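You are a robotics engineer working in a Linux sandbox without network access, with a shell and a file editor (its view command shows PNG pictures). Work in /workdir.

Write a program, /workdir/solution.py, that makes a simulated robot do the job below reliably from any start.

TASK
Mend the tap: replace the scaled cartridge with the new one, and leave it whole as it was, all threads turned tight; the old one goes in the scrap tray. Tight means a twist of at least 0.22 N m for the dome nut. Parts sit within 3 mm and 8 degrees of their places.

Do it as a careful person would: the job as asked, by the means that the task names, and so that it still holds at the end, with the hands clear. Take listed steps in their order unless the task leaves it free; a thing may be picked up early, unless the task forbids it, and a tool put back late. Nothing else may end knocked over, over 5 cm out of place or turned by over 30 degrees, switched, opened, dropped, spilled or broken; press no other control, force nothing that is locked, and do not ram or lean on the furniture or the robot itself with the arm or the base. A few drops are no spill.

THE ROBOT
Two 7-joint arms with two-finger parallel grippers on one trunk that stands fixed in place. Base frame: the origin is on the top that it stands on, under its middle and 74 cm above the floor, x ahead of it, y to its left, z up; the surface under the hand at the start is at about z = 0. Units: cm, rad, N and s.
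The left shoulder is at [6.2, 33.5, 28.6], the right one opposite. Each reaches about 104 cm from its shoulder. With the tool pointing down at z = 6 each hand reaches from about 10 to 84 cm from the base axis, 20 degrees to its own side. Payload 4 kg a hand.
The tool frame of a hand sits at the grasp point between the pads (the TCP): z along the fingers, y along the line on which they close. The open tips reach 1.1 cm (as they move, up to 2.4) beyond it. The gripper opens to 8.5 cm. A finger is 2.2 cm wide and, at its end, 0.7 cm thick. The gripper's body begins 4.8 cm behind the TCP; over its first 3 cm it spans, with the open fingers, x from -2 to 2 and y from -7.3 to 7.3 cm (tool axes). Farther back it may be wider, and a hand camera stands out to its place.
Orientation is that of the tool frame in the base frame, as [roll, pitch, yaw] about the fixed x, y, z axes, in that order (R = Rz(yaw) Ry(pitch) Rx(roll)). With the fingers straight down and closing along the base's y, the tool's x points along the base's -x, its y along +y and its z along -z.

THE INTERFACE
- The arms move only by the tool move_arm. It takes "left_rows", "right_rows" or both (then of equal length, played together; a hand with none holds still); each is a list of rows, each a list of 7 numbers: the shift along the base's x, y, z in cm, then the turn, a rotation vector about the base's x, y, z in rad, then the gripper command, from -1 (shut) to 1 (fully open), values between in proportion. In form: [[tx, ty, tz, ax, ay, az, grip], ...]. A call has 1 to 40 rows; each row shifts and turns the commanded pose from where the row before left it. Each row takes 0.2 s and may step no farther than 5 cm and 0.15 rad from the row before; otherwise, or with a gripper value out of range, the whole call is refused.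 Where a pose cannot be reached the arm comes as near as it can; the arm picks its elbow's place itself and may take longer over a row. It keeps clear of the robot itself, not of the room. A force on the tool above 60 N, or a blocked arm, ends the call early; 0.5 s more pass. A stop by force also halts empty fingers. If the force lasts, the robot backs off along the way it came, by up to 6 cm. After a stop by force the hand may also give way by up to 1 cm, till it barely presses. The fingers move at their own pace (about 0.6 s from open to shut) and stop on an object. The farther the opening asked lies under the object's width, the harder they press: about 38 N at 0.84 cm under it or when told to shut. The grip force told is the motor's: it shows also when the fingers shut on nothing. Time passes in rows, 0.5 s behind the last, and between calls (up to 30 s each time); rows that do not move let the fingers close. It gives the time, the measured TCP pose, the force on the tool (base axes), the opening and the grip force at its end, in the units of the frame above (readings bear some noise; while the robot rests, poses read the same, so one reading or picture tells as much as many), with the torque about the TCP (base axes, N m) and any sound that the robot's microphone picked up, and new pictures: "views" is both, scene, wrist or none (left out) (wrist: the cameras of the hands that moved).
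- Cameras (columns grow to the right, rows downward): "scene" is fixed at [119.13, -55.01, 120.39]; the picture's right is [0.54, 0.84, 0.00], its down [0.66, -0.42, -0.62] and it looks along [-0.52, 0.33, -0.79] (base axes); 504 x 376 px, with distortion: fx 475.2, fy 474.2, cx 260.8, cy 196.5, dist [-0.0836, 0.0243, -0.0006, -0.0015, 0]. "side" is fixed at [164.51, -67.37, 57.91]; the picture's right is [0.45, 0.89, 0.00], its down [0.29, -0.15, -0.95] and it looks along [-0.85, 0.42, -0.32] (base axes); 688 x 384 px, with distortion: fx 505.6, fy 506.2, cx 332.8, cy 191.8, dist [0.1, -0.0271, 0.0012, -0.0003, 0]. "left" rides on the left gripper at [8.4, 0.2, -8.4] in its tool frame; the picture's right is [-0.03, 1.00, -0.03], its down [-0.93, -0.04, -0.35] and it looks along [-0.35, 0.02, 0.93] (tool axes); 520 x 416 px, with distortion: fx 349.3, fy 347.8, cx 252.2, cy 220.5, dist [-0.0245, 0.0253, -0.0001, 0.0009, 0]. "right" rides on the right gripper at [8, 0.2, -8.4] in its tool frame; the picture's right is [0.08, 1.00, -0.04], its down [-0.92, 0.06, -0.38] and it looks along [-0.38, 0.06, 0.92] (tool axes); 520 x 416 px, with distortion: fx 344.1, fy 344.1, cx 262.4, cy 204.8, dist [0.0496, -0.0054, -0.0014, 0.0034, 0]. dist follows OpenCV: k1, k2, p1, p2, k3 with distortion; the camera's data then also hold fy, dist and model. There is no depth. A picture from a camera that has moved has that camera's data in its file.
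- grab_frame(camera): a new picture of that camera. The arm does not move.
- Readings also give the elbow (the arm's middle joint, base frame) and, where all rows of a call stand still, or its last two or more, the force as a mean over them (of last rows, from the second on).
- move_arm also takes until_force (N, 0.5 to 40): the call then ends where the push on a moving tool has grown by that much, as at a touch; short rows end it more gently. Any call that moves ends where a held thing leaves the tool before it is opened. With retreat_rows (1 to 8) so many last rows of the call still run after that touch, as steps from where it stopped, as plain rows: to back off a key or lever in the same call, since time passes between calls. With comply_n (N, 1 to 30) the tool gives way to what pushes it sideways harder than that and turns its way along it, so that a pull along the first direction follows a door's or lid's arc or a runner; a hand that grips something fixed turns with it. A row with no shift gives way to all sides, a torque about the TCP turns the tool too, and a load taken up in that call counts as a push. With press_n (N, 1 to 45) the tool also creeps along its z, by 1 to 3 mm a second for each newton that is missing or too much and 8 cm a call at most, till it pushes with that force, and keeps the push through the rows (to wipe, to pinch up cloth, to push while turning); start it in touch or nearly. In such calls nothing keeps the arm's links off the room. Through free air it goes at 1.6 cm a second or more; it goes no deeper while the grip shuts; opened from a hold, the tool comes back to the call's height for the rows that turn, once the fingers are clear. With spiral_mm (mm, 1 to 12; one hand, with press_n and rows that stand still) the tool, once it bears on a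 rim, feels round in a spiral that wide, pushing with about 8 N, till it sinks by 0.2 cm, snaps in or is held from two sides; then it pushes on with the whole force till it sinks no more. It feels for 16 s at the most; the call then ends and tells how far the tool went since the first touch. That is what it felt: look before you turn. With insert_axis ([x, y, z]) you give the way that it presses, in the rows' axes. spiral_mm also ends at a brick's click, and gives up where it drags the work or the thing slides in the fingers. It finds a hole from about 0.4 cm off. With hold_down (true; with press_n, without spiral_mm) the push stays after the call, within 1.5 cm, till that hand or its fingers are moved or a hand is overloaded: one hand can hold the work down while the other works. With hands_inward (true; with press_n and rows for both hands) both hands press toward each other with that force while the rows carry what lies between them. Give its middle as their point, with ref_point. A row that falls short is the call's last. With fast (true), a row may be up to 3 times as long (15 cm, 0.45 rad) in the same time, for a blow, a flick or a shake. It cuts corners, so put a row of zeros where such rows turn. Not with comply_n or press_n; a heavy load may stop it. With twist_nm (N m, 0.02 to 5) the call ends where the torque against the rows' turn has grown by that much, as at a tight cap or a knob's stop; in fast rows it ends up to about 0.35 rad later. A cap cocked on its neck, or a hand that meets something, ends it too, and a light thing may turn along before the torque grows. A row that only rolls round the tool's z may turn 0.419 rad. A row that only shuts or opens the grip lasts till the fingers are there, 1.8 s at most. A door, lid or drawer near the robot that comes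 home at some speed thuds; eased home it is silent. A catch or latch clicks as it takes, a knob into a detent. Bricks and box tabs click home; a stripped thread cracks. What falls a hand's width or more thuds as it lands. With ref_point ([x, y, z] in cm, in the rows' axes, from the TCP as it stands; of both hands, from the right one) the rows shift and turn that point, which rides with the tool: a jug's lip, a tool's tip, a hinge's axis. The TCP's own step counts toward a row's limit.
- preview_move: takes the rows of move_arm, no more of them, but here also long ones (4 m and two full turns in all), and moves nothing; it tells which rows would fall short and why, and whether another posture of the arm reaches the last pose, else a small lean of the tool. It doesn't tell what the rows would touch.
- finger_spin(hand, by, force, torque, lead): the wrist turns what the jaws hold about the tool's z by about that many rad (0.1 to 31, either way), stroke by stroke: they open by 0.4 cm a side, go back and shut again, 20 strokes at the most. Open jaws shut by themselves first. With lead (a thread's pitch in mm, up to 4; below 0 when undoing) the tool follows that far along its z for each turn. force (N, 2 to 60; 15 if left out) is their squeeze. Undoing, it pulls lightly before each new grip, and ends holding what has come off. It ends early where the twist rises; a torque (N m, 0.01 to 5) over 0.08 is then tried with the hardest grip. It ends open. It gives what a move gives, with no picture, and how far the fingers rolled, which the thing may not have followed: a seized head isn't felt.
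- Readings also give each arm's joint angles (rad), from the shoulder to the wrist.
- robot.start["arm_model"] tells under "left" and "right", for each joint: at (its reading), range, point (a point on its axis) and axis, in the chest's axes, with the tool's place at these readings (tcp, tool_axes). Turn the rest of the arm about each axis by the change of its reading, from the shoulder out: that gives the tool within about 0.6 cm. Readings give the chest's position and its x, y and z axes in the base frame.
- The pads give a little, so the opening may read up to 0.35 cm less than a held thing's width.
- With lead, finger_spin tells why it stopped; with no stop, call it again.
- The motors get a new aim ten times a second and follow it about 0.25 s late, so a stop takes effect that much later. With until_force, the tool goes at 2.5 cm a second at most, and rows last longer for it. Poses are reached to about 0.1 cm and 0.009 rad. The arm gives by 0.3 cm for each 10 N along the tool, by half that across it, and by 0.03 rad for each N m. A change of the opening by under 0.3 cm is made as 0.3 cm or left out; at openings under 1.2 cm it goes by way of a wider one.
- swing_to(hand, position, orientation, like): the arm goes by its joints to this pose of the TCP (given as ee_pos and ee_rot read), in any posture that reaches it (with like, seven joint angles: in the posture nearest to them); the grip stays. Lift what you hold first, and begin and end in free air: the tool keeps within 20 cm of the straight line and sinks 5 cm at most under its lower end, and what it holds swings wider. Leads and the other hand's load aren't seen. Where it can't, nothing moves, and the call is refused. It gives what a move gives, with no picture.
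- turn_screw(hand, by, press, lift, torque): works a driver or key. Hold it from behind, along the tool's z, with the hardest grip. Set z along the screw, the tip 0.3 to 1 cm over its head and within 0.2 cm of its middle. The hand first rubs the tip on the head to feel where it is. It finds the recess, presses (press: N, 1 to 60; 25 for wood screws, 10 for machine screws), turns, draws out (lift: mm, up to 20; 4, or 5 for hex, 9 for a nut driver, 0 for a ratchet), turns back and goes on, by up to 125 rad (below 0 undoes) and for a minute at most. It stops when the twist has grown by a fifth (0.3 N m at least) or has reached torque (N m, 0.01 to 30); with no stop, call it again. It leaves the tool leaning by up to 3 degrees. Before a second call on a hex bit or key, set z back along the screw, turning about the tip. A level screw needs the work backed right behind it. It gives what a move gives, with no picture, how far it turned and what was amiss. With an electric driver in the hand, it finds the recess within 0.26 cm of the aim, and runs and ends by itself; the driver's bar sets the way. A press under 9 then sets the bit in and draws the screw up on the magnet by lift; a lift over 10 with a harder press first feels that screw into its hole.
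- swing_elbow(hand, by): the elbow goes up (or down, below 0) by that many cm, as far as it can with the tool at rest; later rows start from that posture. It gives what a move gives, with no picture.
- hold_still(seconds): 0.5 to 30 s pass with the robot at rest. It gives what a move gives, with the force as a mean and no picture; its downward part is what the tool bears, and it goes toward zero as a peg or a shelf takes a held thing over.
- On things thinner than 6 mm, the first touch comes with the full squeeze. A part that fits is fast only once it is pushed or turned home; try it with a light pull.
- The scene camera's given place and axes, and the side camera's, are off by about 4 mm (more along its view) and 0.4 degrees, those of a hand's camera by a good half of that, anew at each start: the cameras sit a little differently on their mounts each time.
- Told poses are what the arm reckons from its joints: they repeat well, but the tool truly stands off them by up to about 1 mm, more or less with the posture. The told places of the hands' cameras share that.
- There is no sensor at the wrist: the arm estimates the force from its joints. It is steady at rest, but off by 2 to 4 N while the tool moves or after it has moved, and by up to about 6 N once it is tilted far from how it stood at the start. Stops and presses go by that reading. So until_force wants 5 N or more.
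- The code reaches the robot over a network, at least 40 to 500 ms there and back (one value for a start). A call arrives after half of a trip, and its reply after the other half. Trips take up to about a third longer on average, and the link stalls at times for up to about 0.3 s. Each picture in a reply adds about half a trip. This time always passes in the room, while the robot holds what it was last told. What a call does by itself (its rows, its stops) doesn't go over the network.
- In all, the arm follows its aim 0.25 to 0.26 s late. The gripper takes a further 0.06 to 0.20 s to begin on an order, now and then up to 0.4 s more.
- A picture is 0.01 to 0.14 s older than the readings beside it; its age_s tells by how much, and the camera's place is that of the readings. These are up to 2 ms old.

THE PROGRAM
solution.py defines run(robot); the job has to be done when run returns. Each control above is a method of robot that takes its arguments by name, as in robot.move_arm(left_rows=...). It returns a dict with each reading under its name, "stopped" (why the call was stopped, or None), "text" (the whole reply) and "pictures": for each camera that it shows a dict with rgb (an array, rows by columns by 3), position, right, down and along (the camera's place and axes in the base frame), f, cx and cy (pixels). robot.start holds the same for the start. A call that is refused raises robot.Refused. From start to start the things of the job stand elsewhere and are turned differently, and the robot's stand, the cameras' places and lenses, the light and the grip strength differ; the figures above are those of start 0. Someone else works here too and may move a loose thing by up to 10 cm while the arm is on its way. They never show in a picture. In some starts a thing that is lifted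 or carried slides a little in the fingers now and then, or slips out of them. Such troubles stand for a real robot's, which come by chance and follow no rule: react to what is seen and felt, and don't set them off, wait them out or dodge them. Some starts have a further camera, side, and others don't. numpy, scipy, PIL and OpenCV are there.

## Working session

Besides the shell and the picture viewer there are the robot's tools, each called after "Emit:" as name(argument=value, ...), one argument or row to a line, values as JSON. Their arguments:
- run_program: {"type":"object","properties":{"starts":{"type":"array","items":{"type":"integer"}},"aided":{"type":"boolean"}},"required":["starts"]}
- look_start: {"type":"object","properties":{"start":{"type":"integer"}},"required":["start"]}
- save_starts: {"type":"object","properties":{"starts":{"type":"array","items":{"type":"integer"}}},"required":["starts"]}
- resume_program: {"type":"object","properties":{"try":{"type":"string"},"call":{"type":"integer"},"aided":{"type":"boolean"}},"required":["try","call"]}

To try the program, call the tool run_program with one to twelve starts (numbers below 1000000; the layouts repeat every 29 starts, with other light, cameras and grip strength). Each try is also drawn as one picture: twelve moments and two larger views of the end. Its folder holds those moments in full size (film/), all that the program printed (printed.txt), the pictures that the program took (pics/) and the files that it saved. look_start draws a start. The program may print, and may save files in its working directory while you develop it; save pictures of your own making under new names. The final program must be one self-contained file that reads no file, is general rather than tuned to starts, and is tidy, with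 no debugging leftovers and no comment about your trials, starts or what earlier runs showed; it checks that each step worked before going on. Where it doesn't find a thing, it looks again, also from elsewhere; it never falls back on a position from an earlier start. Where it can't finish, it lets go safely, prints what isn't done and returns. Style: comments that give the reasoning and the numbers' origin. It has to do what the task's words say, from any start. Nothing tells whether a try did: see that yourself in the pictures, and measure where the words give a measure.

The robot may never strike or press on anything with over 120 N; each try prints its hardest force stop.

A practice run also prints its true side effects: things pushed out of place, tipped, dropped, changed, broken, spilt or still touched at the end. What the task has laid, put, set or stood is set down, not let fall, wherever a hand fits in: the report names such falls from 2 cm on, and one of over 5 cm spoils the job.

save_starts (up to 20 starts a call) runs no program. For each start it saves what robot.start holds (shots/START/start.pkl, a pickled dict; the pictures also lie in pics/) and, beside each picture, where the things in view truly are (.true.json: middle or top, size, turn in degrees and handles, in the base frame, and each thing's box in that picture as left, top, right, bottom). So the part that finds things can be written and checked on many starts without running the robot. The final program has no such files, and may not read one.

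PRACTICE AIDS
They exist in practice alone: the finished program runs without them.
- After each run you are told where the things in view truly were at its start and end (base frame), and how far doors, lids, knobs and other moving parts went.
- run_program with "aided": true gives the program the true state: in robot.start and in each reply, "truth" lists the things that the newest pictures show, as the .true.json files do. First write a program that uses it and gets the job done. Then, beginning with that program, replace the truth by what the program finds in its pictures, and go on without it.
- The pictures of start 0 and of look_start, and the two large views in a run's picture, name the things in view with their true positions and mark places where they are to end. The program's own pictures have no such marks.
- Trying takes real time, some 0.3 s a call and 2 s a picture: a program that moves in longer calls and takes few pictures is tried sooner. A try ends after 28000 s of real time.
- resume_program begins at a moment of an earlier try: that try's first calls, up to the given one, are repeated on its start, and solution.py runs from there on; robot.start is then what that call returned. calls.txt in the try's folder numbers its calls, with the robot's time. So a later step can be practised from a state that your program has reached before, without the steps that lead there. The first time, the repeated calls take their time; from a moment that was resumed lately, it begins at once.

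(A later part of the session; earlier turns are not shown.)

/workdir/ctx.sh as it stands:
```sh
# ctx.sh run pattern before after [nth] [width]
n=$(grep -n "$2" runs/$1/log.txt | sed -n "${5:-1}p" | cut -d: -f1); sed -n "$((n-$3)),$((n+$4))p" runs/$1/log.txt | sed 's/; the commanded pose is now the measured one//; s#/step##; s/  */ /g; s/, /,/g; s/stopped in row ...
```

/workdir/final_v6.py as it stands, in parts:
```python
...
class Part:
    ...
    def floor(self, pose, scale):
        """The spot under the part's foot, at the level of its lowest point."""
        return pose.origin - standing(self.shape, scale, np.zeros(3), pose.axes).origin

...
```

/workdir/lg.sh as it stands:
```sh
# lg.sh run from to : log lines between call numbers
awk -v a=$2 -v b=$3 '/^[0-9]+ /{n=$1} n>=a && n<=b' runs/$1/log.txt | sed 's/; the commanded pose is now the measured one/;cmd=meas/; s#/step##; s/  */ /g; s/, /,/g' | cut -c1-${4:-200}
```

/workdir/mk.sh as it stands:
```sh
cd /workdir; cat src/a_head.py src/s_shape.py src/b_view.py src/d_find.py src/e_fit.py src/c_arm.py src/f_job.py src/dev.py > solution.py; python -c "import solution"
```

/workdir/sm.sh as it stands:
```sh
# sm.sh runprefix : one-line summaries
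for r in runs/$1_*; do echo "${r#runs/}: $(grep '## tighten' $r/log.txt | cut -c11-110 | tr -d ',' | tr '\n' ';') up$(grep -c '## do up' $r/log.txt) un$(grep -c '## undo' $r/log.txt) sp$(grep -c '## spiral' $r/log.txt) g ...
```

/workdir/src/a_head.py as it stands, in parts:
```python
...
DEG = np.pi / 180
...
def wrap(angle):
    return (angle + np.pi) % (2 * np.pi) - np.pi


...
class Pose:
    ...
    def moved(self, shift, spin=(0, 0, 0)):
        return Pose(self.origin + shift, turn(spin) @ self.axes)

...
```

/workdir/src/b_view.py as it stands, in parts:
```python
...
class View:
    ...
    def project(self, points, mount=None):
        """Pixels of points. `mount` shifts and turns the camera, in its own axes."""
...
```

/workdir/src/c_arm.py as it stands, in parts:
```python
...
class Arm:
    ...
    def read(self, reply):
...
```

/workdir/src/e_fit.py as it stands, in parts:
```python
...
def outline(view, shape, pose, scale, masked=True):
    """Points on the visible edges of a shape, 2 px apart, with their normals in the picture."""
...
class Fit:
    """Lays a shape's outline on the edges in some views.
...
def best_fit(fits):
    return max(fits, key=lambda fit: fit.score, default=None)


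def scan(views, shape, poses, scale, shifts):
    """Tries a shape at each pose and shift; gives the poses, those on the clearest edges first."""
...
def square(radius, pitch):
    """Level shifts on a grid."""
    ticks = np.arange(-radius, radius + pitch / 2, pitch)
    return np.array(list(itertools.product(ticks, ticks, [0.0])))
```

View /workdir/runs/035_start2006/film.png

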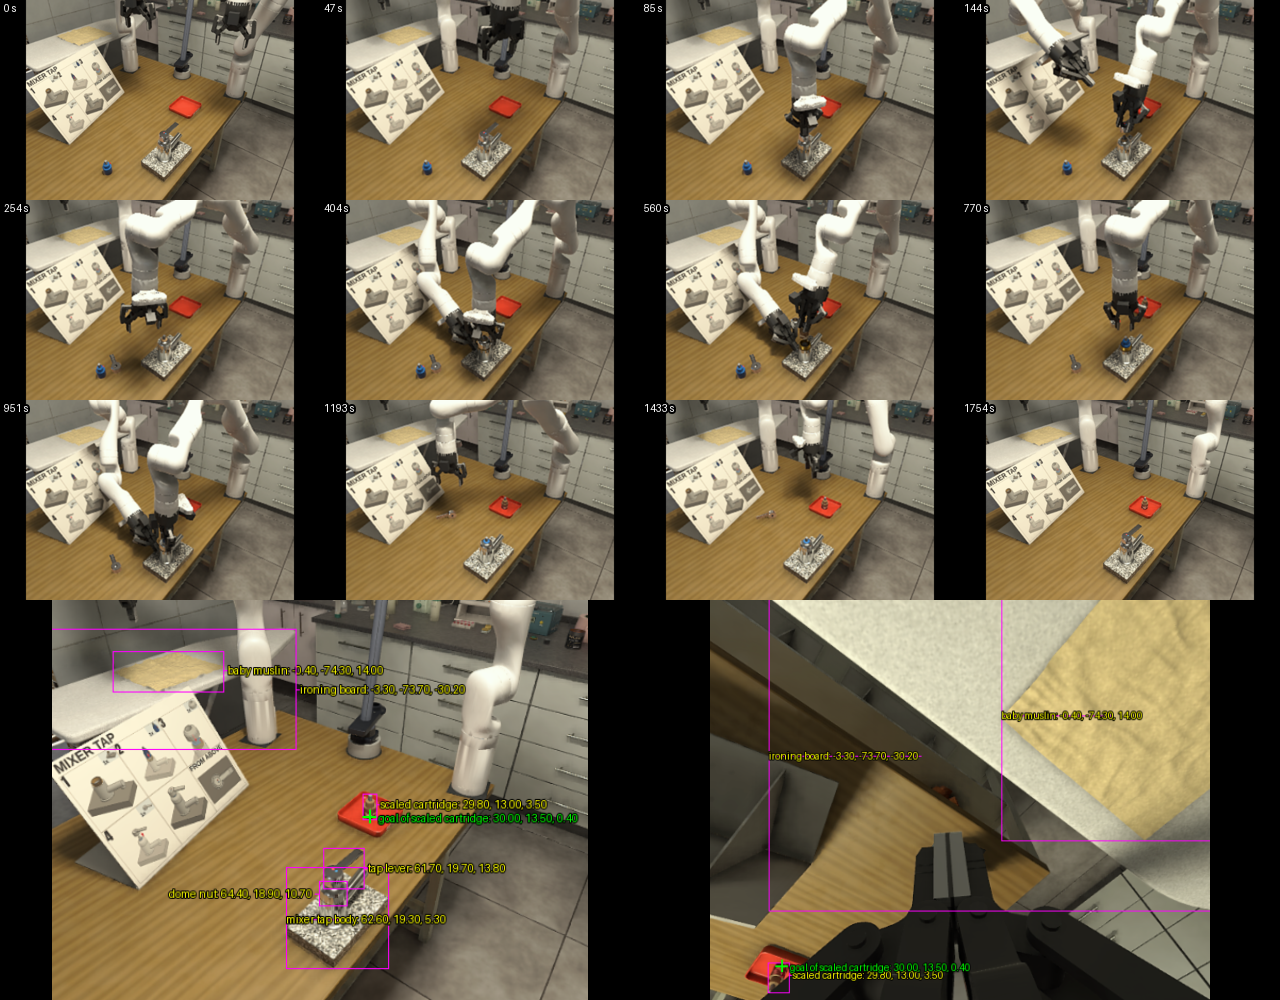

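```bash
cd /workdir && cp -r src src_v6
sh mk.sh
```

```text
(no output)
```

Emit:
run_program(
  starts=[3011,3012,3013,3014,3015,3016,3017,3018,3021,3026,3033,3037],
  aided=true,
)

```text
start 3011: the program ran to its end; ended at 1235 s after 687 calls; force stops 0; side effects: none; picture: runs/036_start3011/film.png
truly, at the start (base frame, cm): mixer tap body middle [24.2, 8.0, 4.9], turned 86.0 degrees; new cartridge middle [9.3, -12.3, 2.6], turned 62.0 degrees; dome nut middle [24.1, 6.0, 10.7], turned 163.0 degrees; tap lever middle [24.3, 9.0, 14.0], turned 86.0 degrees; scrap tray top [22.7, 34.1, -0.4], turned 100.0 degrees
truly, at the end (base frame, cm): mixer tap body middle [24.2, 8.0, 4.9], turned 86.0 degrees; new cartridge middle [24.1, 6.2, 11.0], turned 86.0 degrees; dome nut middle [24.1, 6.0, 10.7], turned 108.0 degrees; tap lever middle [24.3, 9.0, 14.0], turned 86.0 degrees; scaled cartridge middle [23.2, 33.9, 3.0], turned 44.0 degrees; scrap tray top [22.7, 34.1, -0.4], turned 100.0 degrees
Trouble with 'tighten the dome nut': the tap is not where it was
The tap is mended.
calls 687 pics 64 cpu 21

start 3012: the program ran to its end; ended at 2983 s after 1113 calls; force stops 0; side effects: mixer nut on the floor; picture: runs/036_start3012/film.png
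truly, at the start (base frame, cm): mixer tap body middle [39.4, 36.9, 4.6], turned -176.0 degrees; new cartridge middle [71.3, 34.8, 2.4], turned 142.0 degrees; dome nut middle [41.3, 37.1, 10.0], turned -176.0 degrees; tap lever middle [38.5, 36.9, 13.2], turned -176.0 degrees; scrap tray top [21.6, 22.5, -0.4], turned -156.0 degrees; mixer tap leaflet middle [63.7, -6.0, 12.5], turned -179.0 degrees; scrap tray middle [21.6, 22.5, 0.3], turned -156.0 degrees
truly, at the end (base frame, cm): mixer tap body middle [39.4, 37.0, 4.6], turned -176.0 degrees; new cartridge middle [41.1, 37.1, 10.3], turned -176.0 degrees; dome nut middle [-16.5, 48.9, -73.4], turned -10.0 degrees; tap lever middle [56.0, 41.7, 0.4], turned -178.0 degrees; scaled cartridge middle [22.8, 23.2, 2.8], turned 91.0 degrees; scrap tray top [21.6, 22.5, -0.4], turned -156.0 degrees; baby muslin middle [29.2, -67.9, 13.2], its own corners [[40.0, -51.6, 13.2], [12.8, -57.1, 13.4], [18.8, -83.8, 13.2], [45.2, -78.7, 13.4]], 100% lying open; ironing board middle [26.3, -68.5, -30.9], turned -168.0 degrees
Trouble with 'take the dome nut off': the left arm was stopped: stopped (left hand): the held thing left the tool; the commanded pose is now the measured one
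Trouble with 'tighten the dome nut': the left arm was stopped: stopped in row 7 (left hand): the held thing left the tool; the commanded pose is now the measured one
Trouble with 'tighten the dome nut': the left arm was stopped: stopped in row 9 (left hand): the held thing left the tool; the commanded pose is now the measured one
Trouble with 'tighten the dome nut': the left arm was stopped: stopped (left hand): the held thing left the tool; the commanded pose is now the measured one
Trouble with 'tighten the dome nut': the dome nut is not to be seen
Trouble with 'tighten the dome nut': the dome nut is not to be seen
Trouble with 'tighten the dome nut': the dome nut is not to be seen
Not done: tighten the dome nut; fit the lever
calls 1113 pics 201 cpu 480

start 3013: the program ran to its end; ended at 847 s after 481 calls; force stops 0; side effects: none; picture: runs/036_start3013/film.png
truly, at the start (base frame, cm): mixer tap body middle [58.3, 29.5, 5.3], turned -177.0 degrees; new cartridge middle [76.5, 17.7, 3.0], turned 177.0 degrees; dome nut middle [60.3, 29.7, 11.1], turned -177.0 degrees; tap lever middle [57.3, 29.5, 14.5], turned -177.0 degrees; scaled cartridge middle [60.1, 29.7, 11.4], turned -177.0 degrees; scrap tray top [23.5, 16.9, 0.0], turned 144.0 degrees; mixer tap leaflet middle [46.8, -20.2, 12.9], turned 179.0 degrees; scrap tray middle [23.5, 16.9, 0.8], turned 144.0 degrees
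truly, at the end (base frame, cm): mixer tap body middle [58.3, 29.6, 5.3], turned -176.0 degrees; new cartridge middle [60.1, 29.7, 11.4], turned -176.0 degrees; dome nut middle [60.3, 29.7, 11.1], turned -100.0 degrees; tap lever middle [57.3, 29.5, 14.5], turned -177.0 degrees; scaled cartridge middle [23.7, 16.9, 3.4], turned 92.0 degrees; scrap tray top [23.5, 16.9, 0.0], turned 144.0 degrees; baby muslin middle [11.6, -72.1, 13.6], its own corners [[26.0, -58.8, 13.6], [-1.8, -57.7, 13.7], [-2.2, -85.1, 13.6], [24.6, -86.4, 13.7]], 100% lying open; ironing board middle [8.7, -72.0, -30.5], turned 178.0 degrees
The tap is mended.
calls 481 pics 50 cpu 15

start 3014: the program ran to its end; ended at 897 s after 458 calls; force stops 0; side effects: none; picture: runs/036_start3014/film.png
truly, at the start (base frame, cm): mixer tap body middle [22.9, -15.3, 5.7], turned 93.0 degrees; new cartridge middle [21.5, -37.3, 3.4], turned 91.0 degrees; dome nut middle [23.0, -17.3, 11.7], turned 128.0 degrees; tap lever middle [22.8, -14.3, 14.8], turned 93.0 degrees; scrap tray top [23.9, 7.4, 0.4], turned 101.0 degrees; scrap tray middle [23.9, 7.4, 1.1], turned 101.0 degrees
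truly, at the end (base frame, cm): mixer tap body middle [22.9, -15.3, 5.7], turned 93.0 degrees; new cartridge middle [23.0, -17.1, 11.8], turned 94.0 degrees; dome nut middle [23.0, -17.2, 11.5], turned 142.0 degrees; tap lever middle [23.1, -14.2, 14.8], turned 87.0 degrees; scaled cartridge middle [24.0, 7.3, 3.8], turned 9.0 degrees; scrap tray top [23.9, 7.4, 0.4], turned 101.0 degrees
The tap is mended.
calls 458 pics 53 cpu 14

start 3015: the program ran to its end; ended at 880 s after 486 calls; force stops 0; side effects: none; picture: runs/036_start3015/film.png
truly, at the start (base frame, cm): mixer tap body middle [60.9, 21.6, 4.5], turned 171.0 degrees; new cartridge middle [73.2, 11.6, 2.3], turned -177.0 degrees; dome nut middle [62.8, 21.3, 10.1], turned 171.0 degrees; tap lever middle [59.9, 21.7, 13.4], turned 171.0 degrees; scrap tray top [25.0, 11.2, -0.6], turned 176.0 degrees; mixer tap leaflet middle [42.7, -24.8, 12.3], turned 175.0 degrees; scrap tray middle [25.0, 11.2, 0.2], turned 176.0 degrees
truly, at the end (base frame, cm): mixer tap body middle [60.9, 21.6, 4.5], turned 171.0 degrees; new cartridge middle [62.7, 21.3, 10.4], turned 170.0 degrees; dome nut middle [62.8, 21.3, 10.1], turned -14.0 degrees; tap lever middle [59.9, 21.8, 13.4], turned 170.0 degrees; scaled cartridge middle [25.3, 10.6, 2.7], turned -136.0 degrees; scrap tray top [25.0, 11.2, -0.6], turned 176.0 degrees; baby muslin middle [4.1, -74.0, 13.0], its own corners [[19.5, -61.9, 13.0], [-8.1, -58.5, 13.1], [-10.8, -85.8, 13.0], [15.8, -89.2, 13.1]], 100% lying open; ironing board middle [1.1, -73.6, -31.1], turned 173.0 degrees
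The tap is mended.
calls 486 pics 50 cpu 15

start 3016: the program ran to its end; ended at 765 s after 448 calls; force stops 0; side effects: none; picture: runs/036_start3016/film.png
truly, at the start (base frame, cm): mixer tap body middle [59.0, -16.0, 5.4], turned 19.0 degrees; new cartridge middle [39.5, -16.4, 3.2], turned -15.0 degrees; dome nut middle [57.3, -16.6, 11.0], turned -52.0 degrees; tap lever middle [59.9, -15.7, 14.0], turned 19.0 degrees; scaled cartridge middle [57.4, -16.5, 11.1], turned 19.0 degrees; scrap tray top [81.8, -3.4, 0.4], turned 16.0 degrees; mixer tap leaflet middle [45.0, 24.6, 13.3], turned 5.0 degrees
truly, at the end (base frame, cm): mixer tap body middle [59.0, -16.0, 5.4], turned 19.0 degrees; new cartridge middle [57.4, -16.6, 11.1], turned 19.0 degrees; dome nut middle [57.3, -16.6, 10.8], turned 150.0 degrees; tap lever middle [59.9, -15.7, 14.0], turned 18.0 degrees; scaled cartridge middle [82.4, -2.7, 3.6], turned 93.0 degrees; scrap tray top [81.8, -3.4, 0.4], turned 16.0 degrees
The tap is mended.
calls 448 pics 50 cpu 13

start 3017: the program ran to its end; ended at 968 s after 447 calls; force stops 0; side effects: none; picture: runs/036_start3017/film.png
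truly, at the start (base frame, cm): mixer tap body middle [27.7, 2.6, 5.1], turned 71.0 degrees; new cartridge middle [13.0, -14.5, 2.7], turned 90.0 degrees; dome nut middle [27.1, 0.7, 11.1], turned -84.0 degrees; tap lever middle [28.0, 3.6, 14.4], turned 71.0 degrees; scrap tray top [22.5, 36.5, -0.3], turned 52.0 degrees; scrap tray middle [22.5, 36.5, 0.3], turned 52.0 degrees
truly, at the end (base frame, cm): mixer tap body middle [27.7, 2.7, 5.1], turned 71.0 degrees; new cartridge middle [27.1, 1.0, 11.3], turned 68.0 degrees; dome nut middle [27.0, 0.8, 11.0], turned -127.0 degrees; tap lever middle [28.0, 3.7, 14.4], turned 71.0 degrees; scaled cartridge middle [22.9, 35.8, 3.1], turned 34.0 degrees; scrap tray top [22.5, 36.5, -0.3], turned 52.0 degrees
The tap is mended.
calls 447 pics 49 cpu 12

start 3018: the program ran to its end; ended at 2856 s after 1196 calls; force stops 0; side effects: mixer lever on the floor; picture: runs/036_start3018/film.png
truly, at the start (base frame, cm): mixer tap body middle [29.3, 4.3, 4.8], turned 88.0 degrees; new cartridge middle [16.2, -15.2, 2.6], turned 72.0 degrees; dome nut middle [29.2, 2.4, 10.3], turned -140.0 degrees; tap lever middle [29.3, 5.2, 13.3], turned 88.0 degrees; scrap tray top [21.4, 34.8, -0.2], turned 69.0 degrees; scrap tray middle [21.4, 34.8, 0.6], turned 69.0 degrees
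truly, at the end (base frame, cm): mixer tap body middle [22.5, 10.0, 4.8], turned 89.0 degrees; new cartridge middle [22.4, 8.2, 10.5], turned 89.0 degrees; dome nut middle [22.4, 8.1, 10.2], turned -126.0 degrees; tap lever middle [49.9, -38.3, -73.4], turned 69.0 degrees; scaled cartridge middle [21.3, 34.2, 3.0], turned 40.0 degrees; scrap tray top [21.4, 34.8, -0.2], turned 69.0 degrees
Trouble with 'take the dome nut off': the left arm was stopped: stopped in row 11 (left hand): the held thing left the tool; the commanded pose is now the measured one
Trouble with 'fit the new cartridge': the tap is not where it was
Trouble with 'fit the lever': the left arm was stopped: stopped in row 18 (left hand): the held thing left the tool; the commanded pose is now the measured one
Trouble with 'fit the lever': the left arm was stopped: stopped in row 21 (left hand): the held thing left the tool; the commanded pose is now the measured one
Trouble with 'fit the lever': the lever is out of reach
Trouble with 'fit the lever': the lever is out of reach
Trouble with 'fit the lever': the lever is out of reach
Trouble with 'fit the lever': the lever is not to be seen
Not done: fit the lever
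calls 1196 pics 211 cpu 942

start 3021: the program ran to its end; ended at 1378 s after 658 calls; force stops 0; side effects: none; picture: runs/036_start3021/film.png
truly, at the start (base frame, cm): mixer tap body middle [62.1, 18.2, 5.3], turned 166.0 degrees; new cartridge middle [76.7, 1.2, 3.1], turned 177.0 degrees; dome nut middle [63.9, 17.8, 10.7], turned 166.0 degrees; tap lever middle [61.2, 18.5, 13.8], turned 166.0 degrees; scrap tray top [30.0, 13.5, 0.4], turned 169.0 degrees; scrap tray middle [30.0, 13.5, 1.0], turned 169.0 degrees; mixer tap leaflet middle [52.3, -30.8, 13.2], turned -179.0 degrees
truly, at the end (base frame, cm): mixer tap body middle [62.1, 18.5, 5.3], turned 166.0 degrees; new cartridge middle [63.8, 18.1, 11.0], turned 167.0 degrees; dome nut middle [63.9, 18.1, 10.7], turned -147.0 degrees; tap lever middle [61.2, 18.8, 13.8], turned 166.0 degrees; scaled cartridge middle [29.9, 12.8, 3.5], turned -129.0 degrees; scrap tray top [30.0, 13.5, 0.4], turned 169.0 degrees; baby muslin middle [-0.4, -74.3, 14.0], its own corners [[16.0, -63.6, 13.9], [-11.2, -57.8, 14.1], [-16.2, -84.7, 13.9], [10.0, -90.5, 14.1]], 100% lying open; ironing board middle [-3.3, -73.7, -30.2], turned 168.0 degrees
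Trouble with 'fit the new cartridge': the left arm was stopped: stopped (left hand): the held thing left the tool; the commanded pose is now the measured one
Trouble with 'fit the new cartridge': the left arm was stopped: stopped in row 5 (left hand): the held thing left the tool; the commanded pose is now the measured one
The tap is mended.
calls 658 pics 73 cpu 54

start 3026: the program ran to its end; ended at 793 s after 458 calls; force stops 0; side effects: none; picture: runs/036_start3026/film.png
truly, at the start (base frame, cm): mixer tap body middle [30.6, -4.1, 4.4], turned 60.0 degrees; new cartridge middle [18.3, -24.0, 2.2], turned 100.0 degrees; dome nut middle [29.6, -5.8, 9.9], turned 60.0 degrees; tap lever middle [31.1, -3.3, 13.0], turned 60.0 degrees; scaled cartridge middle [29.7, -5.6, 10.1], turned 60.0 degrees; scrap tray top [18.8, 25.0, -0.6], turned 100.0 degrees; scrap tray middle [18.8, 25.0, 0.2], turned 100.0 degrees
truly, at the end (base frame, cm): mixer tap body middle [30.7, -3.8, 4.4], turned 53.0 degrees; new cartridge middle [29.7, -5.2, 10.1], turned 53.0 degrees; dome nut middle [29.6, -5.3, 9.9], turned 151.0 degrees; tap lever middle [31.3, -3.0, 13.0], turned 54.0 degrees; scaled cartridge middle [19.0, 25.1, 2.6], turned -4.0 degrees; scrap tray top [18.8, 25.0, -0.6], turned 100.0 degrees
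The tap is mended.
calls 458 pics 52 cpu 13

start 3033: the program ran to its end; ended at 1054 s after 526 calls; force stops 0; side effects: none; picture: runs/036_start3033/film.png
truly, at the start (base frame, cm): mixer tap body middle [26.5, -30.7, 5.4], turned 13.0 degrees; new cartridge middle [18.7, -20.9, 3.0], turned -9.0 degrees; dome nut middle [24.5, -31.1, 11.1], turned 13.0 degrees; tap lever middle [27.4, -30.5, 14.5], turned 13.0 degrees; scaled cartridge middle [24.7, -31.1, 11.4], turned 13.0 degrees; scrap tray top [68.1, -9.8, 0.1], turned 12.0 degrees; scrap tray middle [68.1, -9.8, 0.8], turned 12.0 degrees; mixer tap leaflet middle [42.5, 24.2, 13.0], turned 22.0 degrees
truly, at the end (base frame, cm): mixer tap body middle [26.4, -30.6, 5.4], turned 13.0 degrees; new cartridge middle [24.7, -31.0, 11.4], turned 13.0 degrees; dome nut middle [24.5, -31.1, 11.1], turned -70.0 degrees; tap lever middle [27.4, -30.4, 14.5], turned 13.0 degrees; scaled cartridge middle [68.0, -9.8, 3.5], turned 53.0 degrees; scrap tray top [68.1, -9.8, 0.1], turned 12.0 degrees
Trouble with 'fit the new cartridge': the left arm was stopped: stopped in row 7 (left hand): the held thing left the tool; the commanded pose is now the measured one
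Trouble with 'tighten the dome nut': the left arm was stopped: stopped in row 8 (left hand): the held thing left the tool; the commanded pose is now the measured one
The tap is mended.
calls 526 pics 64 cpu 44

start 3037: the program ran to its end; ended at 839 s after 470 calls; force stops 0; side effects: none; picture: runs/036_start3037/film.png
truly, at the start (base frame, cm): mixer tap body middle [30.4, -15.6, 5.0], turned 86.0 degrees; new cartridge middle [25.8, -38.4, 2.7], turned 115.0 degrees; dome nut middle [30.3, -17.6, 10.9], turned 162.0 degrees; tap lever middle [30.5, -14.6, 14.3], turned 86.0 degrees; scaled cartridge middle [30.3, -17.4, 11.2], turned 86.0 degrees; scrap tray top [17.4, 10.6, -0.3], turned 64.0 degrees
truly, at the end (base frame, cm): mixer tap body middle [30.4, -15.6, 5.0], turned 86.0 degrees; new cartridge middle [30.3, -17.4, 11.2], turned 85.0 degrees; dome nut middle [30.3, -17.6, 10.9], turned -67.0 degrees; tap lever middle [30.5, -14.6, 14.3], turned 87.0 degrees; scaled cartridge middle [17.9, 10.6, 3.1], turned -131.0 degrees; scrap tray top [17.4, 10.6, -0.3], turned 64.0 degrees
The tap is mended.
calls 470 pics 53 cpu 14
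```

```bash
cd /workdir && cat > ev.sh <<'EOF'
# ev.sh run : events
grep "## \(TROUBLE\|search\|retrieve\|drag\|parking\)\|^[0-9].*left the tool" runs/$1/log.txt | sed 's/np.float64//g; s/array//g; s/the [a-z]* arm was stopped.*//; s/  */ /g; s/, /,/g; s/ roll.* w / w /; s/ g [0-9].*//; s/\(\.[0-9][0-9]\)[0-9]*/\1/g' | cut -c1-130 | head -${2:-40}
EOF
sh ev.sh 036_start3012 22; echo; sh ev.sh 036_start3018 14; echo; sh ctx.sh 036_start3011 "TROUBLE" 6 0 1 170; grep "## tap" runs/036_start3011/log.txt | awk '{printf "%s ",$3}'
```

```text
## parking lever [58.73,42.04,-0.59] 0.0 [10.23]
## parking dome nut [58.79,27.06,-0.59] 0.0 [11.68]
182 439.3 park/travel/swing l [58.57,27.2,19.2] w 0.15
## TROUBLE take the dome nut off 
## search ((0.52),([59.4,29.3,2.1]),0,176) MISS 0.2 true [59.3,29.2,0.7] y-79.0 t179
## search ((0.55),([59.4,29.3,2.1]),0,175) MISS 0.2 true [59.3,29.2,0.7] y-79.0 t179
## retrieve dome nut width 4.86 lean 45.0 spin 90.0 out [0.0,-0.0,0.0]
344 788.9 rise/move/step l [59.37,36.71,8.84] w 0.2
## TROUBLE tighten the dome nut 
## search ((0.54),([59. ,33.1,2.2]),0,179) MISS 3.8 true [59.3,29.3,0.6] y-81.0 t180
## search ((0.55),([59. ,33. ,2.1]),1,178) MISS 3.8 true [59.3,29.3,0.6] y-81.0 t180
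## retrieve dome nut width 4.86 lean 45.0 spin 90.0 out [0.0,-0.0,0.0]
## parking dome nut [61.29,19.58,-0.59] 1.57 [16.04]
## search ((0.47),([61.7,19.5,1.7]),-14,91) MISS 0.1 true [61.4,18.1,1.7] y-14.0 t90
## retrieve dome nut width 4.86 lean 18.0 spin 48.5 out [0.0,-0.0,0.0]
## parking dome nut [61.29,27.08,-0.59] -1.57 [11.10]
425 1022.9 set_down/move/step l [61.12,25.72,8.06] w 0.76
## TROUBLE tighten the dome nut 
## search ((0.55),([61.4,30.6,2.1]),1,177) MISS 0.1 true [61.4,30.6,0.6] y-146.0 t180
## search ((0.55),([61.4,30.6,2.2]),2,177) MISS 0.2 true [61.4,30.6,0.6] y-146.0 t180
## retrieve dome nut width 4.86 lean 45.0 spin 90.0 out [0.0,-0.0,0.0]
## parking dome nut [61.28,19.59,-0.59] 1.57 [16.05]

## parking lever [26.75,-17.51,-0.41] 1.22 [9.39]
## parking dome nut [14.22,-2.55,-0.41] 1.22 [8.61]
180 350.9 set_down/move/step l [14.22,-2.67,4.59] w 0.0
## TROUBLE take the dome nut off 
## search ((0.52),([14.6,-3.7,-0.4]),0,2) MISS 0.2 true [14.5,-3.7,0.8] y104.0 t0
## TROUBLE fit the new cartridge the tap is not where it was 
## parking new cartridge [24.19,-25.06,-0.41] 0.0 [10.09]
## search ((0.62),([ 24.2,-25. ,-0.5]),-154,0) MISS 0.1 true [24.0,-25.1,2.6] y-153.0 t0
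539 1042.5 over_tap/travel/step l [26.82,-17.44,19.43] w 0.0
## TROUBLE fit the lever 
## search ((0.48),([ 20.5,-24.2,1.1]),55,85) MISS 0.0 true [21.2,-21.3,0.8] y57.0 t90
## search ((0.45),([ 20.6,-24.2,1.2]),55,87) MISS 0.1 true [21.2,-21.3,0.8] y57.0 t90
## retrieve lever width 3.64 lean 18.0 spin 44.75 out [-0.0,-0.0,0.0]
## parking lever [24.92,-21.89,-0.46] 1.57 [8.96]

395 710.8 regrip_nut/move l [24.04,6.0,11.95] roll -95.8 F [-0.8,0.2,-0.1] T 0.1 w 6.12 g 0 
396 712.3 grip/jaws l [24.08,6.0,11.97] roll -95.4 F [0.2,0.7,-0.7] T 0.03 w 5.2 g 24 
## holding [0.8,-2.5,34.3]
397 PIC 041_screw_on-tighten-check_tap dome nut [24.1,6.0,10.7] y-23.0 t0
## load dome nut 0.4 0.54 seen [0.0,0.0,0.0] [0,0,-1] true [0.01,-0.03,0.27] [0,0,-72] 0
## tap 0.49 moved [-0.02,0.1,0.0] err [-0.02,0.04,0.17] 0.9
## TROUBLE tighten the dome nut the tap is not where it was 
0.97 0.92 0.84 0.96 0.95 0.83 0.93 0.95 0.93 0.97 0.99 0.99 0.92 0.94 0.81 0.77 0.49 0.79 0.8 0.97 0.83 0.94 0.98 0.91 1.0 0.76 0.96 0.99 0.98 0.9 0.93 
```

```bash
cd /workdir && tail -62 runs/036_start3014/log.txt | grep "##\|PIC\|snap" | sed 's/  */ /g; s/, /,/g' | cut -c1-150; sh sm.sh 036 | grep -A2 "3026\|3014"
```

```text
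## gauge dome nut 0.0
412 PIC 047_fit_nut-check_home-check_tap 
## tap 1.09 moved [-0.01,-0.01,0.0] err [-0.07,0.08,0.1] -0.2
416 PIC 048_fetch-find-see_part 
## see lever 12 0.56 [5.44,-17.25,0.1] err [-0.01,0.07,0.1] [0,0,-1] 
421 PIC 049_push_on-fetch-see_part 
## see lever 0 0.61 [5.5,-17.27,0.1] err [0.06,0.04,0.1] [0,0,-1] 
429 PIC 050_push_on-over_tap-check_tap tap lever [22.8,-14.2,19.7] y93.0 t0
## load lever 0.47 0.61 seen [0.0,0.0,0.0] [0,0,1] true [-0.04,-0.02,0.03] [0,0,0] 0
## tap 1.03 moved [-0.04,0.0,0.0] err [-0.11,0.08,0.1] -0.3
## put_on lever 0.27
## put_on lever 0.27
435 PIC 051_push_on-over_tap-check_tap tap lever [23.1,-14.2,14.9] y87.0 t0
## tap 0.88 moved [0.04,0.08,0.0] err [-0.07,0.16,0.1] -0.2
## gauge lever 0.11
440 867.2 push_home/bear/step l [22.96,-17.19,18.43] roll 73.3 F [0.3,2.5,17.9] T 0.18 w 0.0 g 41 ['heard: snap']
## gauge lever -0.02
450 PIC 052_push_on-check_home-check_tap tap lever [23.1,-14.2,14.8] y87.0 t0
## tap 0.91 moved [-0.03,-0.04,0.0] err [-0.1,0.12,0.1] -0.2
036_start3014:  -0.01 [0.39 0.34 -0.18 -0.04 0.24 0.54 0.74 0.69]; up11 un8 sp0 g 0.01 0.0 0.11 -0.02 
036_start3015:  -0.09 [0.26 0.45 1.01 0.34]; up10 un10 sp0 g 0.03 0.03 0.13 0.02 
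036_start3016:  -0.07 [0.45 0.71 0.7 0.75]; up10 un7 sp0 g 0.04 0.08 0.15 0.05 
--
036_start3026:  turns -0.07 [0.77 -0.39 0.24 0.56]; up11 un11 sp0 g -0.01 0.03 0.11 -0.02 
036_start3033:  0.02 [-0.22 0.84 1.19 -0.28 1.22]; up8 un8 sp1 g 0.01 0.03 0.13 0.02 
036_start3037:  0.01 [0.36 0.79 0.78 0.56]; up9 un8 sp0 g 0.0 -0.0 0.12 0.0 
```

```bash
cd /workdir
sh lg.sh 036_start3014 430 434 150; sh ev.sh 036_start3018 17 | tail -3; python - <<'EOF'
import glob,re
o=[]
for f in sorted(glob.glob('/workdir/runs/03[3-6]_*/log.txt')):
    L=open(f).read().split('\n'); I=[i for i,l in enumerate(L) if l.startswith('## put_on lever')]
    if not I: continue
    y=lambda n,ls:[float(m) for l in ls for m in re.findall(n+r' \[[^\]]*\] y(-?[0-9.]+)',l)]
    b=y('body',L)[-1]; c=y('new cartridge',L)[-1]; w=lambda a:int((a-b+180)%360-180)
    o.append('%s c%d l%d>%s'%(L[I[-1]].split()[-1],w(c),w(y('tap lever',L[:I[-1]])[-1]),[w(a) for a in y('tap lever',L[I[-1]:])]))
print(' | '.join(o))
EOF
```

```text
430 851.2 put_on/move l [22.85,-17.21,18.43] roll 73.3 F [1.4,0.5,-0.3] T 0.05 w 3.81 g 51 
431 854.4 feel/move l [22.97,-17.19,16.37] roll 73.3 F [2.2,0.8,-0.1] T 0.15 w 3.81 g 51 {'until_force': 7} 
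## put_on lever 0.27
## put_on lever 0.27
432 855.6 release/jaws l [22.94,-17.22,16.37] roll 73.3 F [1.7,-0.4,-1.0] T 0.12 w 5.08 g 0 
433 857.1 rise/move l [22.9,-17.14,21.13] roll 73.3 F [1.3,1.1,-0.3] T -0.01 w 5.08 g 0 
434 858.1 over_tap/travel/swing l [22.9,-17.15,21.08] roll 73.3 F [1.1,1.5,-0.4] T 0.02 w 5.08 g 0 [1.3,0.6,0.0,1.3,-0.0,1.2,-2.5] 
## search ((0.45),([ 26.3,-20.5,-0.5]),136,4) MISS 0.1 true [24.1,-18.6,0.6] y135.0 t0
622 1274.5 over_tap/travel/step l [26.18,-20.61,19.45] w 0.0
## TROUBLE fit the lever 
0.19 c1 l0>[1, 1] | 1.37 c0 l0>[2, 2] | 0.31 c-1 l1>[0, 0] | 1.49 c-3 l0>[-2, -2] | 0.22 c0 l-1>[-1, 0] | 1.47 c5 l0>[0] | 1.43 c1 l5>[1, 1] | 0.18 c0 l1>[0, 0] | 0.25 c-4 l0>[0, 0] | 0.28 c-1 l-1>[0, 0] | 0.15 c0 l-2>[-1, -1] | 0.25 c1 l0>[0, 0] | 0.23 c-1 l0>[0, 0] | 0.22 c0 l1>[0, 0] | 0.17 c0 l-2>[-2, -2] | 0.22 c0 l-1>[-1, -1] | 0.21 c0 l0>[-1, -1] | 0.25 c0 l0>[0, 0] | 0.26 c1 l-1>[-1, -1] | 0.08 c0 l-1>[0] | 0.1 c0 l-3>[-1, -1] | 0.27 c1 l0>[-6, -6] | 0.28 c-1 l0>[-1, -1] | 0.13 c0 l-1>[-1, -1] | 0.18 c-3 l-1>[0, 0] | 0.24 c1 l0>[0, 0] | 0.15 c0 l1>[1, 1] | 0.26 c0 l0>[0, 0] | 0.33 c-1 l0>[1, 1]
```

```bash
cd /workdir && cat > /tmp/p.py <<'EOF'
import sys; sys.path.insert(0,'/workdir')
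from t15 import *
o=[]
for r in sorted(glob.glob('runs/03[0346]_*')):
    run=r[5:]
    if 'put_on lever' not in open(r+'/log.txt').read(): continue
    D=list(rp2(run,'push_on-'))[-2:]
    s=''
    for d in D:
        j=job(run,d); t=d['TT']['tap lever']
        if t['centre'][2]<10: continue
        seat=j.seat(j.lever).moved(np.array([0.07,-0.07,0.2])); V=[d['v']]
        g=M.scan(V,M.LEVER,[seat.moved(0,a*DEG*M.UP) for a in range(-14,15,2)],j.scale,M.square(0.2,0.1))
        f=M.best_fit(M.Fit(V,M.LEVER,p,j.scale,[0.1,0.1,0.2,0,0,0.05],0.3) for p in g[:2])
        s+='%.1f(%.2f) '%(M.wrap(f.pose.yaw-t['yaw']*DEG)/DEG,f.score)
    o.append(s)
print('| '.join(o))
EOF
python /tmp/p.py
```

```text
1.6(0.51) 0.0(0.47) | 2.0(0.51) 2.0(0.47) | 1.8(0.49) 2.8(0.47) | -0.7(0.48) -0.8(0.50) | -0.8(0.59) 0.9(0.55) | 0.2(0.63) 0.3(0.64) | 0.1(0.61) -0.1(0.67) | | 2.4(0.46) 2.1(0.44) | 1.5(0.41) 2.5(0.43) | 0.7(0.55) 0.8(0.51) | 0.0(0.62) 0.2(0.58) | 0.0(0.71) 0.1(0.66) | 1.8(0.47) 1.8(0.46) | 1.7(0.43) 1.9(0.37) | 0.1(0.54) -0.0(0.56) | -0.3(0.45) -0.4(0.53) | 0.1(0.65) -0.7(0.60) | 0.6(0.60) -0.1(0.59) | 0.1(0.60) 0.0(0.63) | 1.8(0.43) 1.8(0.43) | -0.8(0.45) -7.6(0.46) | -0.5(0.57) -0.0(0.54) | 1.8(0.43) 1.7(0.42) | 2.9(0.43) 2.9(0.44) | 2.0(0.43) 2.2(0.43) | 2.0(0.43) 2.1(0.44) | 1.1(0.46) -0.7(0.48) | 2.1(0.47) 2.1(0.44) | -1.2(0.47) -1.1(0.58) | 2.1(0.38) 2.0(0.36) | -0.2(0.64) 0.4(0.62) | 1.7(0.47) 1.5(0.49) | 0.7(0.59) 1.1(0.47) | -0.1(0.72) 0.2(0.59) | 0.9(0.53) 1.2(0.55) | -0.2(0.54) 0.1(0.53) | 0.9(0.50) -0.2(0.51) | -0.2(0.58) 0.2(0.57) 
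```

```bash
cd /workdir && cat > /tmp/p.py <<'EOF'
import sys; sys.path.insert(0,'/workdir')
from t15 import *
import cv2
I=[]; S=[]
for r in sorted(glob.glob('runs/03[0346]_*')):
    run=r[5:]
    if 'put_on lever' not in open(r+'/log.txt').read(): continue
    D=list(rp2(run,'push_on-'))[-2:]
    for d in D:
        j=job(run,d); t=d['TT']['tap lever']
        if t['centre'][2]<10: continue
        seat=j.seat(j.lever).moved(np.array([0.07,-0.07,0.2])); V=[d['v']]; S.append((run,d['v'],j.seat(j.lever),j.scale,t['yaw']))
        g=M.scan(V,M.LEVER,[seat.moved(0,a*DEG*M.UP) for a in range(-14,15,2)],j.scale,M.square(0.2,0.1))
        f=M.best_fit(M.Fit(V,M.LEVER,p,j.scale,[0.1,0.1,0.2,0,0,0.05],0.3) for p in g[:2])
        e=M.wrap(f.pose.yaw-t['yaw']*DEG)/DEG
        if abs(e)>2.45:
            v=V[0]; im=(v.rgb*(0.6+0.4*v.clear[...,None])).astype(np.uint8).copy()
            p,_=M.outline(v,f.shape,f.pose,j.scale)
            for x,y in v.project(f.pose(p*j.scale)).round().astype(int): cv2.circle(im,(x,y),0,(0,255,0),-1)
            I.append(im); print(run,e)
pickle.dump(S,open('/tmp/lev.pkl','wb'))
cv2.imwrite('/workdir/v/lev1.png',np.hstack(I[1:4])[...,::-1])
EOF
python /tmp/p.py
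```

```text
030_start20 2.788199479036096
030_start5 2.455680000036504
034_start1019 -7.570743891850253
034_start1023 2.9096300361967575
034_start1023 2.8651770992770325
```

View /workdir/v/lev1.png

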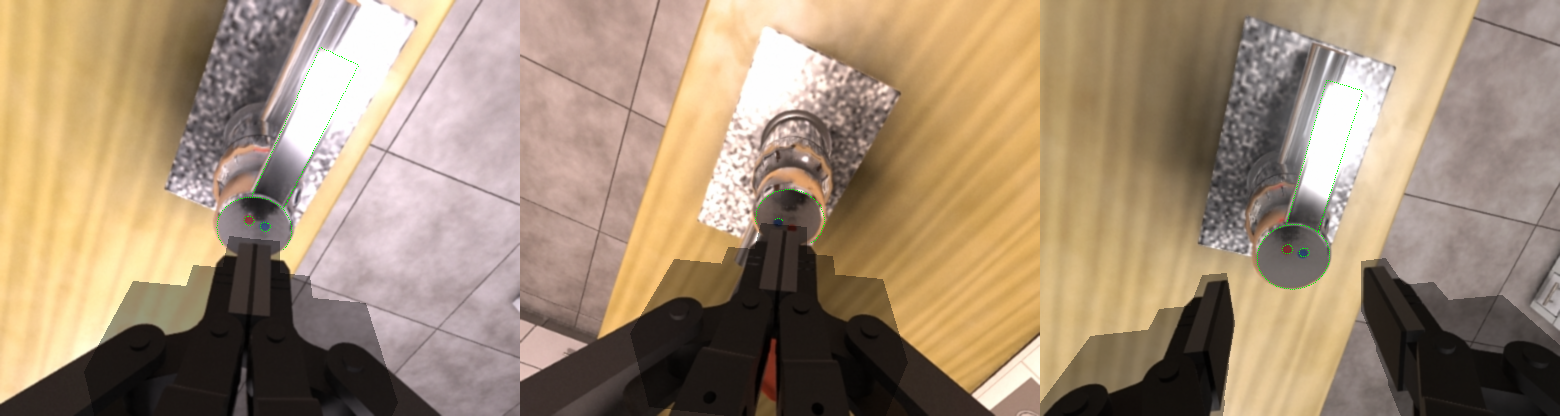

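```bash
cd /workdir && ls && wc -l src/*.py && diff -r src src_v6 && cat mkfinal.sh
```

```text
base2.py
base3.py
base_explore.py
calib.py
ctx.sh
ds.py
ds2.py
ed.py
ev.sh
final_v6.py
kin.py
last.sh
lg.sh
mk.sh
mkdrop.sh
mkfinal.sh
mkx.py
mock.py
off.py
pics
runs
shots
sm.sh
solution.py
src
src_v1
src_v3
src_v4
src_v5b
src_v6
start0
t1.py
t10.py
t11.py
t12.py
t13.py
t14.py
t15.py
t2.py
t3.py
t4.py
t5.py
t6.py
t7.py
t8.py
t9.py
tools.py
v
x1.py
x2.py
x3.py
   103 src/a_head.py
    59 src/b_view.py
   256 src/c_arm.py
   162 src/d_find.py
    79 src/dev.py
   133 src/e_fit.py
  1157 src/f_job.py
    72 src/s_shape.py
    42 src/x_drop.py
    25 src/x_survey.py
  2088 total
cd /workdir; cat src/a_head.py src/s_shape.py src/b_view.py src/d_find.py src/e_fit.py src/c_arm.py src/f_job.py | grep -v '^ *note(' | python -c "
import sys,re
s=sys.stdin.read(); s=re.sub(r'\n+(# -{20,})',r'\n\n\n\1',s); open('solution.py','w').write(s.rstrip()+'\n')"
python -c "import solution"; wc solution.py
```

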